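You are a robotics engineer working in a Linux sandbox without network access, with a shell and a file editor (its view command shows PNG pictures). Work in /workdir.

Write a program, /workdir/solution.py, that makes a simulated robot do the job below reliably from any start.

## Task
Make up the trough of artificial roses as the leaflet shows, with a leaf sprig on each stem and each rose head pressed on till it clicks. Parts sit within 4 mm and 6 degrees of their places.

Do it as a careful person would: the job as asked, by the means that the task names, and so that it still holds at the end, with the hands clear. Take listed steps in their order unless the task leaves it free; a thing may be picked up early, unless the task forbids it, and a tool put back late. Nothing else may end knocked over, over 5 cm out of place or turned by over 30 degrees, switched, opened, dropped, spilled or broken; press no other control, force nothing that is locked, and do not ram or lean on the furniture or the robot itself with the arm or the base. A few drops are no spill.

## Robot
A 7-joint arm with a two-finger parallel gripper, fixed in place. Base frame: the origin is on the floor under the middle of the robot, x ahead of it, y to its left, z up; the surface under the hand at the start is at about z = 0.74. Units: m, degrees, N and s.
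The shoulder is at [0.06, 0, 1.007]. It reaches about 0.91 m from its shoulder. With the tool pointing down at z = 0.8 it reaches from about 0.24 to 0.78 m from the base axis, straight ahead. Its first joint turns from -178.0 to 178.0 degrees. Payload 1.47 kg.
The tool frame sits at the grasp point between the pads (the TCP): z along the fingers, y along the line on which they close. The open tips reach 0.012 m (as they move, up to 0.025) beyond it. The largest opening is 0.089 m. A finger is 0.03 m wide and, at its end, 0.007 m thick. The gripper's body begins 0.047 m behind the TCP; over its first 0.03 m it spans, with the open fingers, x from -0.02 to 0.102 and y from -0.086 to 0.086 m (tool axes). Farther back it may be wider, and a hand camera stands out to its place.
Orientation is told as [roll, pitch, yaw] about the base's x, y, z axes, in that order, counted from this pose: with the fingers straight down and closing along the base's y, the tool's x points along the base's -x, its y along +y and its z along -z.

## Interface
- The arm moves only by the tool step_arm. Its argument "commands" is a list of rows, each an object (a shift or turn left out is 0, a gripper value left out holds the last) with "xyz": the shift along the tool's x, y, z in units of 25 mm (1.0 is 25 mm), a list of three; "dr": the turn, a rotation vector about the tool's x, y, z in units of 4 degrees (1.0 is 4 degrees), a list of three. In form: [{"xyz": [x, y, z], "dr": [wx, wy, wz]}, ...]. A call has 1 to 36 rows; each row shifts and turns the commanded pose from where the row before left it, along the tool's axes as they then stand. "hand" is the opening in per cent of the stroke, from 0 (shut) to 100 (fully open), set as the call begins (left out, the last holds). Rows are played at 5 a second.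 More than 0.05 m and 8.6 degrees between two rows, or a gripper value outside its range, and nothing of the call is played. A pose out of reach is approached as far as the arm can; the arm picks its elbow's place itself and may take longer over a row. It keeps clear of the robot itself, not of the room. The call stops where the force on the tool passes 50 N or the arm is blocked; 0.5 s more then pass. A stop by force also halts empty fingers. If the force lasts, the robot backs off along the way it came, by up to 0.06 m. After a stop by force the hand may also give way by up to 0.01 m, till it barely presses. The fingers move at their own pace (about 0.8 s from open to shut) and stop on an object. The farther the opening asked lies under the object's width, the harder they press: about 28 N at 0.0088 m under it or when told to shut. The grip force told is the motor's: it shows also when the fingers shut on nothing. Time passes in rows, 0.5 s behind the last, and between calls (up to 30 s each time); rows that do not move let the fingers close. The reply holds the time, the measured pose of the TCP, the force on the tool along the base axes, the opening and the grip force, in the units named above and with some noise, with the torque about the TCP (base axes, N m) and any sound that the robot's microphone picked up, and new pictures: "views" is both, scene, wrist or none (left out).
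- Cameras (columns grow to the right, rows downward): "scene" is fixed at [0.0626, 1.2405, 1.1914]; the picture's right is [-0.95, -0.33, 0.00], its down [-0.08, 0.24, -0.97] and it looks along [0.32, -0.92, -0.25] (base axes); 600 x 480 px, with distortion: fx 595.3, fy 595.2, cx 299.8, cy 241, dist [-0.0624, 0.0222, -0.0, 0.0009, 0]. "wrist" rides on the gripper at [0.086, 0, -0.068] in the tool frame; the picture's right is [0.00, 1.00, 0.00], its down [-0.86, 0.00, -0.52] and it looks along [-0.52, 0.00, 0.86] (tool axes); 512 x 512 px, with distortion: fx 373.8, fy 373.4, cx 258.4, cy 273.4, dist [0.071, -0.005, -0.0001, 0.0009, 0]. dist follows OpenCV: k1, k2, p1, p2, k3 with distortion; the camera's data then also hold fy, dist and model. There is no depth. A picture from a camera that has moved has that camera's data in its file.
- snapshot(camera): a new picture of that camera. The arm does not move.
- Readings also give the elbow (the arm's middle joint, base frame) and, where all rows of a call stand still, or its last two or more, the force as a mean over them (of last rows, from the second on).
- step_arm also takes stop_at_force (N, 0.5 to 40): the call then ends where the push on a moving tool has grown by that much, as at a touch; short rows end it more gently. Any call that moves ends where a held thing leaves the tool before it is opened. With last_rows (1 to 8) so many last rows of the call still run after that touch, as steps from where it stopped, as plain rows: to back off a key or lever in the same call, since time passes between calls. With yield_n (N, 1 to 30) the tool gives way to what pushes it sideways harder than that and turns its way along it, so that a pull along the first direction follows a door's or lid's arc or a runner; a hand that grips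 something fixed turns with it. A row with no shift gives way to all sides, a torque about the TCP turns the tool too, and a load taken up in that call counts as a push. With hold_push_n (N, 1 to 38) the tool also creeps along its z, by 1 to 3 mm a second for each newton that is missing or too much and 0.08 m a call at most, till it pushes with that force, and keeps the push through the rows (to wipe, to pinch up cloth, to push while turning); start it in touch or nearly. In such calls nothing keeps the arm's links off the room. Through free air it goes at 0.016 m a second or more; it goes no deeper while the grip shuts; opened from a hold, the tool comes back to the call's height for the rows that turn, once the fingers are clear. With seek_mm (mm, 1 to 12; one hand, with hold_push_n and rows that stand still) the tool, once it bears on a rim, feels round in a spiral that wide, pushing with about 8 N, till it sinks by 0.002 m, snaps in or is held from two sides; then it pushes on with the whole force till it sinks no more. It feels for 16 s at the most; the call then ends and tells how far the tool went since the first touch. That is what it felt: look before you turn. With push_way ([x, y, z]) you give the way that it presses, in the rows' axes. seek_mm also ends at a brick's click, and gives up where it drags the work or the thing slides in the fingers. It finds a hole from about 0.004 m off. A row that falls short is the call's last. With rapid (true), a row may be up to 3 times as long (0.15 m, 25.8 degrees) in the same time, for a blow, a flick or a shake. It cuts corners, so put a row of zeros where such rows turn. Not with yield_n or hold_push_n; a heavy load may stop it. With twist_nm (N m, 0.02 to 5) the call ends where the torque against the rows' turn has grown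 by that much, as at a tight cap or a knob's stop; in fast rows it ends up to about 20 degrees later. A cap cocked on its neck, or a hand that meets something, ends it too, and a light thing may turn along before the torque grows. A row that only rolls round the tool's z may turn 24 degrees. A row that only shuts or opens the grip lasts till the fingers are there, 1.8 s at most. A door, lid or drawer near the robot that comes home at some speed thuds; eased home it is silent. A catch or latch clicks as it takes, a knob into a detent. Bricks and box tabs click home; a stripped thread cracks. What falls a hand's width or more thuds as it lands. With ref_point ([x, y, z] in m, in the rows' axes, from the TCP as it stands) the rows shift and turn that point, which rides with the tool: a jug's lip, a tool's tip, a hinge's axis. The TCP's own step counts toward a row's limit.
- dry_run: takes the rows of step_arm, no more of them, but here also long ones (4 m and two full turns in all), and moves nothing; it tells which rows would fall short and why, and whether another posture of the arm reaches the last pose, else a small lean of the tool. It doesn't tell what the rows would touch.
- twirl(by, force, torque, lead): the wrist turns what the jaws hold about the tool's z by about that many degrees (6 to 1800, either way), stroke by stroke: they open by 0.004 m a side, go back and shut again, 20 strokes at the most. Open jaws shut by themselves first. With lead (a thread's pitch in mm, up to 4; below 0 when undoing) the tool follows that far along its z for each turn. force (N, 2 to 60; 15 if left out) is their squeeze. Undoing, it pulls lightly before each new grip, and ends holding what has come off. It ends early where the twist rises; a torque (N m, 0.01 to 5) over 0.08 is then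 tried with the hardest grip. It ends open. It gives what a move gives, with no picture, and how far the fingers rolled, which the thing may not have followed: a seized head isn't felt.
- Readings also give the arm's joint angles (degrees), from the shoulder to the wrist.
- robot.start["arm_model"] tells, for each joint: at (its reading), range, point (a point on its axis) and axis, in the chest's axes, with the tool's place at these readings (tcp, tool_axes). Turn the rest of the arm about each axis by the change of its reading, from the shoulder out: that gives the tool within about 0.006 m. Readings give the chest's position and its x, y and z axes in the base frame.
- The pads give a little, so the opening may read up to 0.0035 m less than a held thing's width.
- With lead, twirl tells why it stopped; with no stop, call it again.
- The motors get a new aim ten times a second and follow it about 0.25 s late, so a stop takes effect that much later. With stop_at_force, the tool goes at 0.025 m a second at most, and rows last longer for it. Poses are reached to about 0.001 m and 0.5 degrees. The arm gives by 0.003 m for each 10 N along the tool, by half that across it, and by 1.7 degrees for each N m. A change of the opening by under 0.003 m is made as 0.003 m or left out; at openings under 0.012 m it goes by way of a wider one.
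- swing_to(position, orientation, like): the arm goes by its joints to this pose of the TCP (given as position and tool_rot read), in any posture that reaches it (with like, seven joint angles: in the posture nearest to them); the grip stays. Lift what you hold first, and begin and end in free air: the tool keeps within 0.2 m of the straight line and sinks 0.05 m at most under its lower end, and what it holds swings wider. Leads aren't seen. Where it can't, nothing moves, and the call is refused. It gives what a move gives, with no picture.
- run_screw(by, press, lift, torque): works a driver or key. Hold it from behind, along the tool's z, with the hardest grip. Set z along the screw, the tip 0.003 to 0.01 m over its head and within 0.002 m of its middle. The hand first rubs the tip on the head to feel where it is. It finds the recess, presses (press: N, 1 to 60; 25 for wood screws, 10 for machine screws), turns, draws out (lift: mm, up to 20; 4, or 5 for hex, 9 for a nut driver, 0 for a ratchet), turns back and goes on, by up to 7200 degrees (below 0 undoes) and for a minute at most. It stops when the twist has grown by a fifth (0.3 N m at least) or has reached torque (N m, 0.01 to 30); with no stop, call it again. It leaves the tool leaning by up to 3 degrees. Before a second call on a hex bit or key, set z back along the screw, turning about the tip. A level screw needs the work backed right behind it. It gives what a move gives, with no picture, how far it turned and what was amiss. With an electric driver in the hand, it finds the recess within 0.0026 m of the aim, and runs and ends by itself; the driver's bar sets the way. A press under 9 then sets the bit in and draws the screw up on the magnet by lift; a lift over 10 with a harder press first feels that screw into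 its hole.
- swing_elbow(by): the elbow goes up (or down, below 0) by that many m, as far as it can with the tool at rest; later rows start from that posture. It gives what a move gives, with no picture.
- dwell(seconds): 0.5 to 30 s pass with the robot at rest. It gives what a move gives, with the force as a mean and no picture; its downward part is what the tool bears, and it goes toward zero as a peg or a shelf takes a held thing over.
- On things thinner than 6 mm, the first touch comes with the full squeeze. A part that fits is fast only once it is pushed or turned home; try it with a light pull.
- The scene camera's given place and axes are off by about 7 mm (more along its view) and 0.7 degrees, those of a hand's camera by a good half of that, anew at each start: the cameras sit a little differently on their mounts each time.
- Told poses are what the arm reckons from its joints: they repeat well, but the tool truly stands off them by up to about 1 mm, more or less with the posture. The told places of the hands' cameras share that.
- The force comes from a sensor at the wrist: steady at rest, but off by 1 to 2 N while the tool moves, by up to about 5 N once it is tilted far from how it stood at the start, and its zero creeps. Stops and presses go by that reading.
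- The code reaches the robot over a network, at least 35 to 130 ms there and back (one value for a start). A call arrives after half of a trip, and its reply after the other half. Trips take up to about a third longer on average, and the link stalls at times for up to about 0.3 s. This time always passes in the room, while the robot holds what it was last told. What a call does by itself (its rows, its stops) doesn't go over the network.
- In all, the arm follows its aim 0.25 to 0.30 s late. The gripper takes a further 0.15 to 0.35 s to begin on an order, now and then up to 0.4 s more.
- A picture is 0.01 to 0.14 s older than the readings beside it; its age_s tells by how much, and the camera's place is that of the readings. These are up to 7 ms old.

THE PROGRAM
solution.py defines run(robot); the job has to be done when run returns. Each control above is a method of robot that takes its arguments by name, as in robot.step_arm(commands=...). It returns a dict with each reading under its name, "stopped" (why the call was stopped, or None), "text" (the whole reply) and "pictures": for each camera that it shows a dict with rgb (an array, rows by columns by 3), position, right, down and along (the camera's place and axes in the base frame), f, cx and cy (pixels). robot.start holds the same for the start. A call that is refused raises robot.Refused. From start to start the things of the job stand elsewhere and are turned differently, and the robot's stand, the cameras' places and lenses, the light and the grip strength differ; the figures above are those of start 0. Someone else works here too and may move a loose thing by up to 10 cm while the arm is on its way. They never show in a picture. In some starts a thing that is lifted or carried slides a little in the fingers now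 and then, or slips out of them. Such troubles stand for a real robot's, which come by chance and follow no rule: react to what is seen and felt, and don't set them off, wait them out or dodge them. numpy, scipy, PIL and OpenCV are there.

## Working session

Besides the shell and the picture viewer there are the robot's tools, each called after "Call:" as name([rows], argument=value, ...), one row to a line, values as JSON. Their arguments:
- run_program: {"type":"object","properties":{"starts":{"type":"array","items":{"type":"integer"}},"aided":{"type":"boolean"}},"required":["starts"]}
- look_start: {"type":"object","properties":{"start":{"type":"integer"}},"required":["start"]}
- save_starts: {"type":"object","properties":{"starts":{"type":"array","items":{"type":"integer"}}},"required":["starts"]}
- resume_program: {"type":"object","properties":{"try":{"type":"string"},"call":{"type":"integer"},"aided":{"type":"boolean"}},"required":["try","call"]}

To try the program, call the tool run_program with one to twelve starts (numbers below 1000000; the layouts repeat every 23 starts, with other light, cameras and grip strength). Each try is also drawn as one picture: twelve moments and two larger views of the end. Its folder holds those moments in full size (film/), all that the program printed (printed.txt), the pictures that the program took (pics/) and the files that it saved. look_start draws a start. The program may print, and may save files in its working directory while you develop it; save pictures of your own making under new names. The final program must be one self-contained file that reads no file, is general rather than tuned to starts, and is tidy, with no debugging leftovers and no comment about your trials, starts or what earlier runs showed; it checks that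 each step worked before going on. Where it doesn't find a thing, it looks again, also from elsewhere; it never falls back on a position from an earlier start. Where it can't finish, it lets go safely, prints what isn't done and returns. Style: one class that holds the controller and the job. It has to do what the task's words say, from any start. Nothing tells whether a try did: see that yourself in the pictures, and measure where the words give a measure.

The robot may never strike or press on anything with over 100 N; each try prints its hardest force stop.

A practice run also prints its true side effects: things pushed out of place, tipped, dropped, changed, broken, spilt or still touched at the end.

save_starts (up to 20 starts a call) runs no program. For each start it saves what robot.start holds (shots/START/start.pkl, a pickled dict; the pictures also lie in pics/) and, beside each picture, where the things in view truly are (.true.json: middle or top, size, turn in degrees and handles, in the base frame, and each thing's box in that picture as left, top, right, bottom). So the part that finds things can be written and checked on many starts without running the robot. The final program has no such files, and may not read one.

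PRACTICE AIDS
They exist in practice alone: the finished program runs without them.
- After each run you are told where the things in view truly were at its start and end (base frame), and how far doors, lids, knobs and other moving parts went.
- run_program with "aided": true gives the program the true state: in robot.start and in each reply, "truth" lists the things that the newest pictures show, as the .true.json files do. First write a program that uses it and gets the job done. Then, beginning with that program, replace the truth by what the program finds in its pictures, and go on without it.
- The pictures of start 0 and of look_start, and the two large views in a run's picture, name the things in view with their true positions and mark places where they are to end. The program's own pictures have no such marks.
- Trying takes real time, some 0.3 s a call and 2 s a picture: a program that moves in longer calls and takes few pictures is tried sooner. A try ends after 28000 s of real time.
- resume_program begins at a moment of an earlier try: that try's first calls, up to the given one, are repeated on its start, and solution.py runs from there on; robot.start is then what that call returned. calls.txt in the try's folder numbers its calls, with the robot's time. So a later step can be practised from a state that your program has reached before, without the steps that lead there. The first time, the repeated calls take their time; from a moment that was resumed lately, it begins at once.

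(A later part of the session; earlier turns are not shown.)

```bash
cd /workdir && wc -l dev/src/*.py && cat solution.py && cat dev/build.sh && ls runs | tail -5
```

```text
  175 dev/src/00_head.py
   51 dev/src/10_arm.py
   58 dev/src/20_move.py
   91 dev/src/30_cam.py
  107 dev/src/40_trough.py
   97 dev/src/50_fit.py
   97 dev/src/60_scene.py
  132 dev/src/65_find.py
   17 dev/src/68_map.py
  192 dev/src/70_plan.py
   80 dev/src/75_look.py
  270 dev/src/80_job.py
 1367 total
import sys
sys.path.insert(0,'/workdir/dev')
from harness import run
#!/bin/bash
cd /workdir/dev; cat src/*.py > rose.py
010_start21
010_start22
011_start0
012_start0
013_start9
```

```bash
cd /workdir/dev/src && cat 00_head.py 10_arm.py 20_move.py 30_cam.py
```

```text
"""Makes up the trough of artificial roses: stems, then leaf sprigs, then rose heads."""
from types import SimpleNamespace as Bag

import cv2
import numpy as np
from scipy import ndimage, optimize, spatial
from scipy.sparse import csgraph
from scipy.spatial.transform import Rotation

UP = np.array([0.0, 0.0, 1.0])
TOOL_DOWN = np.diag([-1.0, 1.0, -1.0])
TABLE = 0.74
UNSEEN_TOP = 1.02
STROKE = 0.089
FOAM = 0.811
RIM = 0.814
TROUGH_HALF = np.array([0.1675, 0.04])
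PITCH = 0.07
RING = 0.008
LEAFLET = {"stem": ("short", "medium", "long", "medium", "short"), "sprig": ("leaf",) * 5,
           "head": ("white", "pink", "purple", "pink", "white")}
STEM_LENGTHS = {"short": 0.135, "medium": 0.16, "long": 0.185}
COLLAR = 0.058
SOCKET_FLOOR = 0.774
STAND_FLOOR, STAND_TOP = 0.746, 0.768
LYING = 64
WIDTHS = {"stem": 0.0059, "sprig": 0.014, "head": 0.041}
OPENINGS = {"stem": 0.02, "sprig": 0.025, "head": 0.054}
DEPTHS = {"stem": FOAM - SOCKET_FLOOR, "sprig": COLLAR, "head": 0.012}
STANDOFF = 0.06
CARD_WIDTH, CARD_HEIGHT, CARD_LEAN = 0.42, 0.305, 60


def unit(v):
    v = np.asarray(v, float)
    return v / np.maximum(np.linalg.norm(v, axis=-1, keepdims=True), 1e-12)


def level(degrees):
    """The level unit vector with this bearing."""
    a = np.radians(degrees)
    return np.array([np.cos(a), np.sin(a), 0.0])


def bearing(v):
    return np.degrees(np.arctan2(v[1], v[0]))


def wrap(degrees, period=360.0):
    return (degrees + period / 2) % period - period / 2


def angle(a, b):
    return np.degrees(np.arccos(np.clip(unit(a) @ unit(b), -1, 1)))


def turn(axis, degrees):
    return Rotation.from_rotvec(unit(axis) * np.radians(degrees)).as_matrix()


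def axes(z, x=None):
    """The rotation with this z whose x lies as near to the given x as it can."""
    z = unit(z)
    x = np.eye(3)[np.argmin(np.abs(z))] if x is None else np.asarray(x, float)
    x = unit(x - z * (x @ z))
    return np.column_stack([x, np.cross(z, x), z])


def pose(rot=np.eye(3), at=(0.0, 0.0, 0.0)):
    out = np.eye(4)
    out[:3, :3], out[:3, 3] = rot, at
    return out


def shifted(frame, by):
    return pose(frame[:3, :3], frame[:3, 3] + by)


def nudged(frame, twist):
    """The frame shifted and turned (a rotation vector) along its own axes."""
    return frame @ pose(Rotation.from_rotvec(twist[3:6]).as_matrix(), twist[:3])


def inverse(frame):
    return pose(frame[:3, :3].T, -frame[:3, :3].T @ frame[:3, 3])


def apply(frame, points):
    return np.asarray(points, float) @ frame[:3, :3].T + frame[:3, 3]


def apply_all(frames, point):
    return frames[:, :3, :3] @ point + frames[:, :3, 3]


def gap(a, b):
    """The distance (m) and the angle (degrees) between two frames."""
    cosine = (np.trace(a[:3, :3].T @ b[:3, :3]) - 1) / 2
    return np.linalg.norm(a[:3, 3] - b[:3, 3]), np.degrees(np.arccos(np.clip(cosine, -1, 1)))


def between(a, b, count):
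    """Frames along the straight way from a to b, without a."""
    vector = Rotation.from_matrix(a[:3, :3].T @ b[:3, :3]).as_rotvec()
    return [pose(a[:3, :3] @ Rotation.from_rotvec(vector * t).as_matrix(), a[:3, 3] + t * (b[:3, 3] - a[:3, 3]))
            for t in np.arange(1, count + 1) / count]


def lathe(*profile):
    """Points on the rings (radius, height) of a turned shape."""
    ring = np.array([level(a) for a in range(0, 360, 15)])
    return np.vstack([radius * ring + height * UP for radius, height in profile])


def new_part(kind, variant, frame, floor=TABLE, borne=0.0):
    """A part with its convex pieces (what it looks like) and its balls (the room it takes), from its foot up."""
    if kind == "stem":
        length = STEM_LENGTHS[variant]
        collar = length - COLLAR
        pieces = [("plant", lathe((0.002, 0), (0.0029, 0.002), (0.0029, length - 0.002), (0.002, length))),
                  ("plant", lathe((0.003, collar - 0.005), (0.0052, collar - 0.001), (0.0052, collar)))]
        balls = [(0, 0, z, 0.004) for z in np.linspace(0.004, length - 0.004, 24)]
    elif kind == "sprig":
        length = 0.02
        leaf = np.array([(0.007, 0.002, 0.005), (0.0095, 0.0068, 0.0065), (0.014, 0.0105, 0.008), (0.021, 0.012, 0.0098),
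                         (0.028, 0.0105, 0.0103), (0.035, 0.0065, 0.0098), (0.043, 0.0, 0.0087)])
        leaf = np.vstack([leaf, leaf * [1, -1, 1]])
        pieces = [("plant", lathe((0.0055, 0), (0.0069, 0.0015), (0.0069, length))), ("plant", leaf),
                  ("plant", leaf * [-1, 1, 1]), ("bore", lathe((0.0037, 0))), ("bore", lathe((0.0037, length)))]
        balls = [(0, 0, 0.007, 0.008), (0, 0, 0.013, 0.008)] + [
            (side * x, y, 0.009, 0.006) for side in (-1, 1)
            for x, y in ((0.016, 0.006), (0.016, -0.006), (0.027, 0.005), (0.027, -0.005), (0.037, 0))]
    else:
        length = 0.044
        pieces = [("plant", lathe((0.0053, 0), (0.0053, 0.009))), ("plant", lathe((0.0053, 0.009), (0.009, 0.0163))),
                  ("pale" if variant == "white" else "petal",
                   lathe((0.009, 0.0152), (0.0153, 0.0192), (0.0184, 0.024), (0.0204, 0.031), (0.0214, 0.038),
                         (0.02, 0.0415), (0.014, 0.044)))]
        balls = [(0, 0, 0.006, 0.007), (0, 0, 0.026, 0.018)] + [(*(0.01 * level(a))[:2], 0.033, 0.012) for a in range(0, 360, 60)]
    return Bag(kind=kind, variant=variant, name=f"{variant} {kind}", length=length, pieces=pieces,
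               balls=np.array(balls), frame=frame, floor=floor, borne=borne)


def moved(part, frame, **changes):
    return Bag(**{**vars(part), "frame": frame, **changes})


def middle(part):
    return apply(part.frame, UP * part.length * (0.7 if part.kind == "head" else 0.5))


class RoseTrough:
    """The robot's controller, its eyes and the job."""

    def __init__(self, robot):
        self.robot = robot
        model, chest = robot.start["arm_model"], np.array(robot.start["chest position"])
        self.model_angles = np.array(model["at"])
        self.model_points = np.array(model["point"]) + chest
        self.model_axes = unit(model["axis"])
        tool_axes = Rotation.from_matrix(np.array(model["tool_axes"]).T).as_matrix()
        self.model_tool = pose(tool_axes, np.array(model["tcp"]) + chest)
        self.limits = np.array(model["range"])
        self.shoulder = self.model_points[0]
        self.trough, self.table, self.held, self.clicked = None, None, None, False
        self.read(robot.start)
        self.aim = self.tool
        self.mount = inverse(self.tool) @ self.told_camera(robot.start["pictures"]["wrist"])
        self.camera_error = np.eye(4)
        self.balance = np.ones(3, np.float32)
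        self.random = np.random.default_rng(0)
        self.loose, self.placed = [], []
        self.scenery, self.ground = -9 * UP[None], UNSEEN_TOP
        self.stale, self.surveys, self.way_out, self.resting = True, 0, None, 0.0
        self.watch()

    # ---------------------------------------------------------------- the arm's model

    def chain(self, q):
        """The joints' points and axes and the tool's frame for each row of joint angles."""
        delta = np.radians(np.atleast_2d(q) - self.model_angles)
        count = len(delta)
        rot, at = np.tile(np.eye(3), (count, 1, 1)), np.zeros((count, 3))
        points, directions = np.empty((count, 7, 3)), np.empty((count, 7, 3))
        for j, (axis, point) in enumerate(zip(self.model_axes, self.model_points)):
            points[:, j], directions[:, j] = rot @ point + at, rot @ axis
            skew = np.cross(np.eye(3), axis)
            step = (np.eye(3) + np.sin(delta[:, j])[:, None, None] * skew
                    + (1 - np.cos(delta[:, j]))[:, None, None] * (skew @ skew))
            rot = rot @ step
            at = points[:, j] - rot @ point
        tools = np.tile(np.eye(4), (count, 1, 1))
        tools[:, :3, :3], tools[:, :3, 3] = rot @ self.model_tool[:3, :3], rot @ self.model_tool[:3, 3] + at
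        return points, directions, tools

    def solve(self, targets, seed=None):
        """Joint angles, elbow up, for each target, and whether they reach it well within the joints' ranges."""
        targets = np.reshape(targets, (-1, 4, 4))
        if seed is None:
            wrist = targets[:, :3, 3] - 0.25 * targets[:, :3, 2] - self.shoulder
            q = np.tile([0.0, 10.0, 0.0, 100.0, 0.0, 60.0, 0.0], (len(targets), 1))
            q[:, 0] = np.degrees(np.arctan2(wrist[:, 1], wrist[:, 0]))
            own = np.swapaxes(self.chain(q)[2][:, :3, :3], 1, 2) @ targets[:, :3, :3]
            q[:, 6] = np.degrees(np.arctan2(own[:, 1, 0] - own[:, 0, 1], own[:, 0, 0] + own[:, 1, 1]))
        else:
            q = np.array(np.broadcast_to(seed, (len(targets), 7)), float)
        free = [0, 1, 3, 4, 5, 6]
        busy, miss = np.arange(len(q)), np.ones(len(q))
        for _ in range(40):
            points, directions, tools = self.chain(q[busy])
            goal = targets[busy]
            spin = Rotation.from_matrix(goal[:, :3, :3] @ np.swapaxes(tools[:, :3, :3], 1, 2)).as_rotvec()
            error = np.hstack([goal[:, :3, 3] - tools[:, :3, 3], 0.3 * spin])
            miss[busy] = np.linalg.norm(error, axis=1)
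            jacobian = np.concatenate([np.cross(directions, tools[:, None, :3, 3] - points), 0.3 * directions], 2)[:, free]
            normal = jacobian @ np.swapaxes(jacobian, 1, 2) + (1e-5 + 0.02 * miss[busy])[:, None, None] * np.eye(6)
            step = np.degrees(np.linalg.solve(normal, jacobian @ error[..., None])[..., 0])
            q[busy[:, None], free] += step / np.maximum(1, np.abs(step).max(1, keepdims=True) / 25)
            q[:, 3] = np.maximum(q[:, 3], 20.0)
            busy = busy[miss[busy] > 1e-4]
            if not len(busy):
                break
        if seed is None:
            q[:, 6] = wrap(q[:, 6])
        inside = np.all((q > self.limits[:, 0] + 5) & (q < self.limits[:, 1] - 5), axis=1)
        return q, (miss < 3e-4) & inside & (q[:, 3] > 26)

    # ---------------------------------------------------------------- moving

    def read(self, reply):
        """Takes in the readings; a part that has left the fingers is a setback."""
        rot = Rotation.from_euler("xyz", reply["tool_rot"], degrees=True).as_matrix() @ TOOL_DOWN
        self.tool = pose(rot, reply["position"])
        self.q = np.array(reply["joint angles"], float)
        self.width = reply["grip_width"]
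        self.force = np.array(reply["wrist_force"])
        self.clicked = self.clicked or any(word in reply["text"].partition("heard")[2] for word in ("snap", "click"))
        stopped = reply["stopped"]
        if stopped:
            self.aim = self.tool
        if self.held and ("left the tool" in (stopped or "") or self.width < 0.3 * WIDTHS[self.held.kind]):
            name, self.held = self.held.name, None
            raise RuntimeError(f"the {name} slipped out of the fingers")
        return stopped

    def play(self, frames, **options):
        """Sends the tool through these frames, one row each. Returns why it stopped, or None."""
        for first in range(0, len(frames), 36):
            rows = []
            for frame in frames[first:first + 36]:
                step = inverse(self.aim) @ frame
                spin = np.degrees(Rotation.from_matrix(step[:3, :3]).as_rotvec())
                rows.append({"xyz": (step[:3, 3] / 0.025).tolist(), "dr": (spin / 4).tolist()})
                self.aim = frame
            stopped = self.read(self.robot.step_arm(commands=rows, **options))
            if stopped:
                return stopped
        return None

    def go(self, frames, **options):
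        """Plays frames that nothing should stop."""
        stopped = self.play(frames, **options)
        if stopped:
            raise RuntimeError(stopped)

    def line(self, target, pace=0.025, **options):
        distance, degrees = gap(self.aim, target)
        self.go(between(self.aim, target, int(max(distance / pace, degrees / 7)) + 1), **options)

    def settle(self, target):
        """Goes straight to the target and takes out what the arm falls short of it."""
        self.line(target, 0.015)
        if gap(self.tool, target)[0] > 0.0004:
            self.go([shifted(self.aim, target[:3, 3] - self.tool[:3, 3])])

    def swing(self, q):
        self.aim = self.chain(q)[2][0]
        rpy = Rotation.from_matrix(self.aim[:3, :3] @ TOOL_DOWN).as_euler("xyz", degrees=True)
        stopped = self.read(self.robot.swing_to(position=self.aim[:3, 3].tolist(), orientation=rpy.tolist(), like=q.tolist()))
        if stopped:
            raise RuntimeError(stopped)

    def grip(self, width):
        self.play([self.aim], hand=float(np.clip(100 * width / STROKE, 0, 100)))

    # ---------------------------------------------------------------- pictures

    @staticmethod
    def told_camera(picture):
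        rot = Rotation.from_matrix(np.column_stack([picture["right"], picture["down"], picture["along"]]))
        return pose(rot.as_matrix(), picture["position"])

    def view_of(self, picture):
        """The picture with its camera, and with maps of its brightness and of the job's colours."""
        lens = np.array([[picture["f"], 0, picture["cx"]], [0, picture.get("fy", picture["f"]), picture["cy"]], [0, 0, 1.0]])
        told = self.told_camera(picture)
        return self.develop(Bag(rgb=np.asarray(picture["rgb"]), told=told, frame=told, lens=lens,
                                dist=np.array(picture.get("dist", np.zeros(5)), float)))

    def develop(self, view):
        view.colour = view.rgb.astype(np.float32) * self.balance
        view.grey = view.colour.mean(2)
        red, green, blue = np.moveaxis(np.log(cv2.GaussianBlur(view.colour, (0, 0), 0.7) + 6), 2, 0)
        ramp = lambda x, low, high: np.clip((x - low) / (high - low), 0, 1)
        view.plant = ramp(green - red + (green - blue) / 2, 0.19, 0.32) * ramp(green - blue, 0.14, 0.28)
        view.olive = ramp(green - blue, 0.04, 0.14) * ramp(green - red, -0.1, -0.03)
        view.petal = ramp(red - green, 0.15, 0.4) * ramp(blue - green, 0.0, 0.12)
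        view.wood = ramp(red - green, 0.07, 0.13) * ramp(green - blue, 0.12, 0.2)
        view.pale = (1 - view.plant) * (1 - view.petal)
        return view

    def look(self):
        """A view of the room from the wrist; its in_hand is the same picture as a view of the held part, in the tool's frame."""
        view = self.view_of(self.robot.snapshot(camera="wrist")["pictures"]["wrist"])
        view.frame = view.told @ self.camera_error
        in_hand = moved(view, self.mount @ self.camera_error, free=np.zeros(view.grey.shape, np.uint8))
        in_hand.free[4:-2, 2:-2] = 1
        hull = lambda points: cv2.convexHull(self.pixels(in_hand, points).astype(np.int32))
        for outline in self.finger_outlines(self.width):
            cv2.fillConvexPoly(in_hand.free, hull(outline), 0)
        view.free, view.in_hand = in_hand.free.copy(), in_hand
        for _, points in self.held.pieces if self.held else ():
            cv2.fillConvexPoly(view.free, hull(apply(self.held.frame, points)), 0)
            cv2.polylines(view.free, [hull(apply(self.held.frame, points))], True, 0, 13)
        return view

    @staticmethod
    def knuckle(width):
        """The y and z of a finger's outer pivot."""
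        y = width / 2 + 0.026
        return y, np.sqrt(0.055 ** 2 - (y - 0.035) ** 2) - 0.0909

    def finger_outlines(self, width, slack=0.002):
        y, z = self.knuckle(width)
        profile = ((width / 2 - slack, z + 0.061 + slack), (width / 2 + 0.008 + slack, z + 0.061 + slack),
                   (width / 2 + 0.018 + slack, z + 0.035), (width / 2 - slack, z - 0.01), (y + 0.025, z - 0.01))
        return [[(x, side * a, b) for x in (-0.015 - slack, 0.015 + slack) for a, b in profile] for side in (-1, 1)]

    def set_balance(self, views):
        """Takes the colour cast out, so that the table is grey."""
        pixels = np.vstack([view.rgb[40:330:6, ::6].reshape(-1, 3) for view in views]).astype(np.float32) + 1
        tints = np.log(pixels / pixels[:, 1:2])
        tint = np.median(tints, 0)
        for width in (0.1, 0.05, 0.03):
            tint = tints[np.abs(tints - tint).max(1) < width].mean(0)
        self.balance = np.exp(tint.mean() - tint).astype(np.float32)
        for view in views:
            self.develop(view)

    @staticmethod
    def pixels(view, points):
        local = (np.asarray(points, float) - view.frame[:3, 3]) @ view.frame[:3, :3]
        depth = np.maximum(local[..., 2], 1e-3)
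        x, y = np.clip(local[..., 0] / depth, -2, 2), np.clip(local[..., 1] / depth, -2, 2)
        k1, k2, p1, p2, k3 = view.dist
        r2 = x * x + y * y
        bend = 1 + r2 * (k1 + r2 * (k2 + r2 * k3))
        u = x * bend + 2 * p1 * x * y + p2 * (r2 + 2 * x * x)
        v = y * bend + p1 * (r2 + 2 * y * y) + 2 * p2 * x * y
        return np.stack([view.lens[0, 0] * u + view.lens[0, 2], view.lens[1, 1] * v + view.lens[1, 2]], -1)

    @staticmethod
    def rays(view, pixels):
        flat = cv2.undistortPoints(np.array(pixels, float).reshape(-1, 1, 2), view.lens, view.dist).reshape(-1, 2)
        return unit(np.c_[flat, np.ones(len(flat))] @ view.frame[:3, :3].T).reshape(np.shape(pixels)[:-1] + (3,))

    def on_level(self, view, pixels, height):
        """Where these pixels' rays meet the level plane at that height."""
        rays, eye = self.rays(view, pixels), view.frame[:3, 3]
        return eye + rays * ((height - eye[2]) / np.minimum(rays[..., 2:], -1e-6))

    def eye_pose(self, eye, target, top):
        """The tool's frame that puts the camera at eye, aimed at target, with the picture's top toward top."""
        along = unit(target - eye)
        return pose(axes(along, np.cross(along, top)), eye) @ inverse(self.mount)
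```

```bash
cd /workdir/dev/src && cat 40_trough.py 50_fit.py 60_scene.py
```

```text
    # ---------------------------------------------------------------- the trough and the camera's mounting

    def sample(self, view, image, points):
        """The image's values where these points show, and whether the hand and the picture's edge leave them in sight."""
        uv = self.pixels(view, points).astype(np.float32)
        count, shape = uv.size // 2, uv.shape[:-1]
        flat = np.resize(uv, (count // 256 + 1, 256, 2))
        values = cv2.remap(image, flat, None, cv2.INTER_LINEAR, borderMode=cv2.BORDER_REPLICATE)
        seen = cv2.remap(view.free, flat, None, cv2.INTER_NEAREST).ravel()[:count] > 0
        return values.reshape(flat.size // 2, -1)[:count].reshape(shape + image.shape[2:]), seen.reshape(shape)

    @staticmethod
    def grid(centre, half, cell):
        """A level square of points about centre; rows run along y and columns along x."""
        steps = np.arange(-round(half / cell), round(half / cell) + 1) * cell
        return centre + np.stack(np.broadcast_arrays(steps[None], steps[:, None], 0.0), -1)

    def rings_in(self, view):
        """The pale rings that show in the foam's plane."""
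        cell = 0.001
        centre = self.on_level(view, [256, 230], FOAM)
        points = self.grid(centre, 0.32, cell)
        light, seen = self.sample(view, np.log(view.grey + 6), points)
        foam, _ = self.sample(view, view.olive, points)
        r = np.hypot(*np.mgrid[-14:15, -14:15]) * cell
        band = lambda image, low, high: cv2.filter2D(image, -1, ((r >= low) & (r < high)) / np.sum((r >= low) & (r < high)))
        ring = band(light, 0.005, 0.0075)
        score = np.minimum(ring - band(light, 0.01, 0.014), 2 * (ring - band(light, 0, 0.003)))
        score *= (band(foam, 0.01, 0.014) > 0.6) & seen
        peaks = (score > 0.18) & (score == ndimage.maximum_filter(score, 21))
        return points[peaks]

    @staticmethod
    def sockets_of(trough):
        return apply(trough, [[PITCH * k, 0, 0] for k in range(-2, 3)])

    def find_trough(self, views):
        """The frame of the row of five sockets, or None."""
        rings = np.vstack([self.rings_in(view) for view in views])
        best, found = 0, None
        for a in rings:
            for b in rings[np.abs(np.linalg.norm(rings - a, axis=1) - 4 * PITCH) < 0.012]:
                frame = pose(axes(UP, b - a), (a + b) / 2)
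                hits = (spatial.distance.cdist(self.sockets_of(frame), rings) < 0.008).sum(1)
                if np.count_nonzero(hits) >= 4 and hits.sum() > best:
                    best, found = hits.sum(), frame
        return found

    def ring_centre(self, view, guess):
        """The pixel of the socket's middle, from its ring's outer edge, or None."""
        spokes = np.array([level(a) for a in range(0, 360, 10)])
        centre = np.array(guess, float)
        for reach in (0.0045, 0.003, 0.0015):
            radii = RING + np.arange(-reach, reach, 0.00025)
            points = centre + spokes[:, None] * radii[:, None]
            inner, seen = self.sample(view, view.grey, points - 0.0008 * spokes[:, None])
            outer, also = self.sample(view, view.grey, points + 0.0008 * spokes[:, None])
            plant, _ = self.sample(view, view.plant, points)
            drop = (inner - outer) / (inner + outer + 8)
            good = seen.all(1) & also.all(1) & (drop.max(1) > 0.08) & (plant.max(1) < 0.5)
            if good.sum() < 22:
                return None
            edge = radii[0] + 0.00025 * self.peak(inner - outer)
            terms = np.c_[spokes[:, :2], np.ones(36)][good]
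            weight = np.ones(len(terms))
            for _ in range(6):
                fit = np.linalg.lstsq(terms * weight[:, None], edge[good] * weight, rcond=None)[0]
                misfit = terms @ fit - edge[good]
                weight = 1 / np.sqrt(1 + (misfit / 0.0003) ** 2)
            centre[:2] += fit[:2]
        round_enough = np.sum(np.abs(misfit) < 0.0004) >= 20 and abs(fit[2] - RING) < 0.0008
        return self.pixels(view, centre) if round_enough else None

    @staticmethod
    def peak(rows):
        """Where each row has its top, between samples."""
        at = np.clip(rows.argmax(1), 1, rows.shape[1] - 2)
        before, top, after = (rows[np.arange(len(rows)), at + k] for k in (-1, 0, 1))
        return at + np.clip((after - before) / np.maximum(2 * (2 * top - before - after), 1e-9), -1, 1)

    def sightings(self, views, trough):
        found = [(view, k, self.ring_centre(view, socket))
                 for view in views for k, socket in enumerate(self.sockets_of(trough))]
        return [sighting for sighting in found if sighting[2] is not None]

    def fit_trough(self, views, calibrate=False):
        """Sets the trough, and if asked how the camera really sits on the hand, by the sockets' places in these views."""
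        for _ in range(2):
            sightings = self.sightings(views, self.trough)
            if len({k for _, k, _ in sightings}) < 2 or len(sightings) < 3:
                return False
            spreads = np.r_[0.01, 0.01, 0.1, np.repeat([0.004, 0.008] if calibrate else [], 3)]

            def misfit(x):
                sockets = self.sockets_of(nudged(self.trough, [*x[1:3], x[0], 0, 0, x[3]]))
                if calibrate:
                    self.camera_error = nudged(np.eye(4), x[4:])
                    for view in views:
                        view.frame = view.told @ self.camera_error
                pixels = [self.pixels(view, sockets[k]) - pixel for view, k, pixel in sightings]
                return np.r_[np.ravel(pixels) / 0.4, x[1:] / spreads, (sockets[2, 2] - FOAM) / 0.0005]

            x = optimize.least_squares(misfit, np.zeros(len(spreads) + 1), loss="soft_l1", x_scale=0.001).x
            misfit(x)
            self.trough = nudged(self.trough, [*x[1:3], x[0], 0, 0, x[3]])
        return True

    # ---------------------------------------------------------------- fitting a part's shape to pictures

    def outline(self, view, part):
        """Points on the part's outline in this view, their outward directions in the picture and their pieces' looks."""
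        eye = apply(inverse(part.frame), view.frame[:3, 3])
        hulls = []
        for looks, points in part.pieces:
            if looks == "bore" and (eye - points[0]) @ UP * (points[0, 2] - part.length / 2) <= 0:
                continue
            uv = self.pixels(view, apply(part.frame, points))
            order = cv2.convexHull(uv.astype(np.float32), returnPoints=False)[:, 0]
            sides = np.roll(uv[order], -1, 0) - uv[order]
            hulls.append(Bag(looks=looks, points=points[order], uv=uv[order], lengths=np.linalg.norm(sides, axis=1),
                             normals=unit(sides[:, ::-1] * [1, -1]), depth=np.linalg.norm(points.mean(0) - eye)))
        found = []
        for hull in hulls:
            run = np.r_[0, np.cumsum(np.minimum(hull.lengths, 2 + hull.lengths / 3))]
            at = np.linspace(0, run[-1], int(np.clip(run[-1] / 2, 8, 70)), endpoint=False)
            side = np.searchsorted(run, at, "right") - 1
            share = ((at - run[side]) / (run[side + 1] - run[side]))[:, None]
            points = apply(part.frame, hull.points[side] * (1 - share) + np.roll(hull.points, -1, 0)[side] * share)
            uv, shown = self.pixels(view, points), points[:, 2] > part.floor - 0.004
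            for other in hulls:
                hides = other.looks == hull.looks or other.depth < hull.depth
                if other is not hull and hides and "bore" not in (hull.looks, other.looks):
                    shown &= np.max(uv @ other.normals.T - np.sum(other.uv * other.normals, 1), 1) > 1
            found.append((points[shown], hull.normals[side][shown], np.full(shown.sum(), hull.looks)))
        return [np.concatenate(column) for column in zip(*found)]

    def edges(self, view, part, reach):
        """For each outline point in sight: the point, its direction, the picture's edge across it and that edge's worth."""
        points, normals, looks = self.outline(view, part)
        uv = self.pixels(view, points)
        inside = np.all((uv > 2) & (uv < np.array(view.free.shape[::-1]) - 3), 1)
        inside[inside] = view.free[tuple(uv[inside, ::-1].round().astype(int).T)] > 0
        if inside.sum() < 6:
            return None
        points, normals, looks, uv = points[inside], normals[inside], looks[inside], uv[inside]
        scale = view.lens[0, 0] / np.linalg.norm(points.mean(0) - view.frame[:3, 3])
        span = int(np.clip(reach * scale, 2, 30)) + 1
        steps = np.arange(-span - 7, span + 8)
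        across = (uv[:, None] + normals[:, None] * steps[:, None]).astype(np.float32)
        along = lambda image: cv2.remap(image, across, None, cv2.INTER_LINEAR, borderMode=cv2.BORDER_REPLICATE)
        ahead = lambda rows, by: np.roll(rows, -by, 1)
        colour = along(view.colour)
        grey = ndimage.uniform_filter1d(colour.mean(2), 7, axis=1)
        change = ahead(colour, 1) - ahead(colour, -1)
        brighter = change.mean(2)
        contrast = np.sqrt(brighter ** 2 + 4 * change.var(2)) / (grey + 12)
        strength = contrast / (contrast + 0.15)
        fits = np.where(brighter > 0, 1.0, 0.0)
        for name in set(looks) - {"bore"}:
            own = along(getattr(view, name))
            beyond = np.max([ahead(strength, by) for by in (4, 5, 6)], 0) if name == "pale" else ahead(own, 2)
            fits[looks == name] = (np.maximum(ahead(own, -2), ahead(own, -3)) * (1 - 0.8 * beyond))[looks == name]
        crest = (contrast >= ahead(contrast, 1)) & (contrast >= ahead(contrast, -1)) & (along(view.free) > 0)
        worth = strength * fits * crest * (np.abs(steps) <= span)
        best, rows = np.argmax(worth * np.exp(-0.7 * (steps / span) ** 2), 1).clip(1), np.arange(len(uv))
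        offset = steps[best] - 1 + self.peak(contrast[rows[:, None], best[:, None] + [-1, 0, 1]])
        return Bag(view=view, points=points, normals=normals, uv=uv + normals * offset[:, None], offset=offset,
                   scale=scale, worth=np.clip(worth[rows, best] / 0.15 - 0.5, 0, 1))

    def fit(self, part, views, spread, pivot=None, reaches=(0.008, 0.005, 0.003, 0.002, 0.0012, 0.0012)):
        """Moves the part's frame onto its edges in the views; spread (m, rad) tells how freely, along the pivot's axes.

        Returns the share of the outline that the better views bear out, and sets part.evidence.
        """
        pivot = pose(part.frame[:3, :3], middle(part)) if pivot is None else pivot
        own, twist, spread = inverse(pivot) @ part.frame, np.zeros(6), np.array(spread, float)
        for reach in reaches:
            found = [edges for edges in (self.edges(view, part, reach) for view in views) if edges]
            if not found:
                break
            rows, misses, weights, limits = [], [], [], []
            here = nudged(pivot, twist)
            for edges in found:
                arms = edges.points - here[:3, 3]
                moves = [np.broadcast_to(axis, arms.shape) for axis in here[:3, :3].T]
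                moves += [np.cross(axis, arms) for axis in here[:3, :3].T]
                shifts = self.pixels(edges.view, edges.points + 1e-4 * np.array(moves)) - self.pixels(edges.view, edges.points)
                rows.append(np.sum(shifts * edges.normals, 2).T / 1e-4)
                misses.append(edges.offset)
                weights.append(edges.worth / (1 + (0.0006 * edges.scale) ** 2) / 3)
                limits.append(np.full(len(arms), 0.5 + reach * edges.scale / 3))
            rows, misses, weights, limits = map(np.concatenate, (rows, misses, weights, limits))
            step = np.zeros(6)
            for _ in range(4):
                weight = weights / (1 + ((misses - rows @ step) / limits) ** 2)
                step = np.linalg.solve(rows.T * weight @ rows + np.diag(spread ** -2),
                                       rows.T * weight @ misses - twist / spread ** 2)
            twist += step
            part.frame = nudged(pivot, twist) @ own
        borne = [edges.worth * (np.abs(edges.offset) < 1 + 0.0007 * edges.scale) for edges in found]
        part.evidence = sum(np.sum(hits - 0.4) for hits in borne)
        shares = sorted((hits.sum() / max(len(hits), 25) for hits in borne), reverse=True)
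        return float(np.mean(shares[:(len(shares) + 1) // 2])) if shares else 0.0

    # ---------------------------------------------------------------- the table and what stands on it

    def stereo(self, a, b, cell=0.0015):
        """The surface points that two views from the same height agree on."""
        eye, base = a.frame[:3, 3], (b.frame[:3, 3] - a.frame[:3, 3]) * [1, 1, 0]
        length, height = np.linalg.norm(base), eye[2] - TABLE
        lowest = -int(length * 0.8 / (height + 0.8) / cell)
        count = (int(length * 0.28 / (height - 0.28) / cell) - lowest) // 16 * 16 + 16
        plane = apply(pose(axes(UP, base), eye + base / 2 - UP * height), self.grid(np.zeros(3), 0.36, cell))
        pictures, seen = [], []
        for view in (a, b):
            picture, free = self.sample(view, cv2.GaussianBlur(np.uint8(255 * np.sqrt(view.rgb / 255)), (0, 0), 0.7), plane)
            pictures.append(cv2.copyMakeBorder(picture, 0, 0, lowest + count, -lowest, cv2.BORDER_CONSTANT))
            seen.append(free)
        matcher = cv2.StereoSGBM_create(lowest, count, 5, P1=600, P2=4000, disp12MaxDiff=1, preFilterCap=31, uniquenessRatio=12,
                                        speckleWindowSize=60, speckleRange=2, mode=cv2.STEREO_SGBM_MODE_SGBM_3WAY)
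        size = len(plane)
        shift = matcher.compute(*pictures)[:, lowest + count:lowest + count + size] / 16
        column = np.arange(size) - shift
        good = (shift >= lowest) & seen[0] & (column >= 0) & (column < size)
        good &= np.take_along_axis(seen[1], np.clip(column, 0, size - 1).astype(int), 1)
        return plane[good] + (eye - plane[good]) * (shift[good] * cell / (length + shift[good] * cell))[:, None]

    @staticmethod
    def cells(points, cell):
        """A number for each little cube that holds any of these points; the next cube up has the next number."""
        return np.unique((np.round(points / cell).astype(np.int64) + 2048) @ [1 << 24, 1 << 12, 1])

    @staticmethod
    def centres(cells, cell):
        return (((cells[:, None] >> [24, 12, 0]) & 4095) - 2048) * cell

    def surfaces(self, views, cell=0.004):
        """The points of the table top and of all above it that several pairs of views agree on."""
        found = []
        for k, a in enumerate(views):
            for b in views[:k]:
                if 0.05 < gap(a.frame, b.frame)[0] < 0.155 and abs(a.frame[2, 3] - b.frame[2, 3]) < 0.01:
                    points = self.stereo(a, b)
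                    found.append(self.cells(points[points[:, 2] > TABLE - 0.01], cell))
        cells, votes = np.unique(np.concatenate(found), return_counts=True)
        stacked = votes * (np.diff(cells, prepend=0) == 1)
        near = votes + np.roll(stacked, -1) + np.roll(votes, 1) * (stacked > 0)
        return self.centres(cells[(votes >= 2) & (near >= 4)], cell)

    def carve(self, views, looks, cell=0.002):
        """The points above the table that have these looks in most views, and in which share of the views."""
        found = []
        for view in views:
            pixels = np.argwhere((getattr(view, looks) > 0.5) & (view.free > 0))[:, ::-1]
            if len(pixels):
                heights = np.arange(TABLE + 0.004, TABLE + 0.2, 2 * cell)
                found.append(self.cells(self.on_level(view, pixels, heights[:, None, None]).reshape(-1, 3), cell))
        cells, votes = np.unique(np.concatenate(found + [np.zeros(0, np.int64)]), return_counts=True)
        points = self.centres(cells[votes >= 3], cell)
        return points, self.share(views, looks, points)

    def share(self, views, looks, points):
        """How far each point has these looks, as a mean over the views in which the trough does not hide it."""
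        total, count = np.zeros(len(points)), np.full(len(points), 0.3)
        for view in views if len(points) else ():
            values, seen = self.sample(view, getattr(view, looks), points)
            ray = view.frame[:3, 3] - points
            seen &= ~self.over_trough(points + ray * (RIM - points[:, 2:]) / ray[:, 2:]) | (points[:, 2] > FOAM)
            total, count = total + values * seen, count + seen
        return total / count

    def over_trough(self, points, slack=0.0):
        return np.all(np.abs(apply(inverse(self.trough), points)[..., :2]) < TROUGH_HALF + slack, -1)

    def leaflets(self, cloud):
        """The leaning cards, of which the cloud holds only the lower part, in full; and the rest of the cloud."""
        cards = [np.zeros((0, 3))]
        for _ in range(3):
            high = cloud[(cloud[:, 2] > TABLE + 0.03) & ~self.over_trough(cloud, 0.01)]
            best = (0, None, None)
            for facing in np.arange(0, 360, 1.5):
                frame = axes(turn(level(facing), CARD_LEAN) @ UP, level(facing))
                counts = np.convolve(np.bincount(np.int64((high @ frame[:, 2] + 3) / 0.003), minlength=3), np.ones(3), "same")
                best = max(best, (counts.max(), frame, (counts.argmax() + 0.5) * 0.003 - 3), key=lambda entry: entry[0])
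            if not best[0]:
                break
            card = pose(best[1], best[1][:, 2] * best[2])
            local = apply(inverse(card), high)
            on_card = np.abs(local[:, 2]) < 0.006
            along = np.sort(local[on_card & (high[:, 2] > TABLE + 0.06), 0])
            along = max(np.split(along, np.flatnonzero(np.diff(along) > 0.03) + 1), key=len)
            if len(along) < 250:
                break
            slack = 0.005 + max(0, CARD_WIDTH - np.ptp(along))
            foot = (TABLE - card[2, 3]) / card[2, 1]
            xs, ys = np.arange(along[0] - slack, along[-1] + slack, 0.006), foot + np.arange(0, CARD_HEIGHT, 0.006)
            cards.append(apply(card, [(x, y, 0) for x in xs for y in ys]))
            local = apply(inverse(card), cloud)
            cloud = cloud[(local[:, 2] > 0.012) | (local[:, 0] < xs[0]) | (local[:, 0] > xs[-1])]
        return np.vstack(cards), cloud
```

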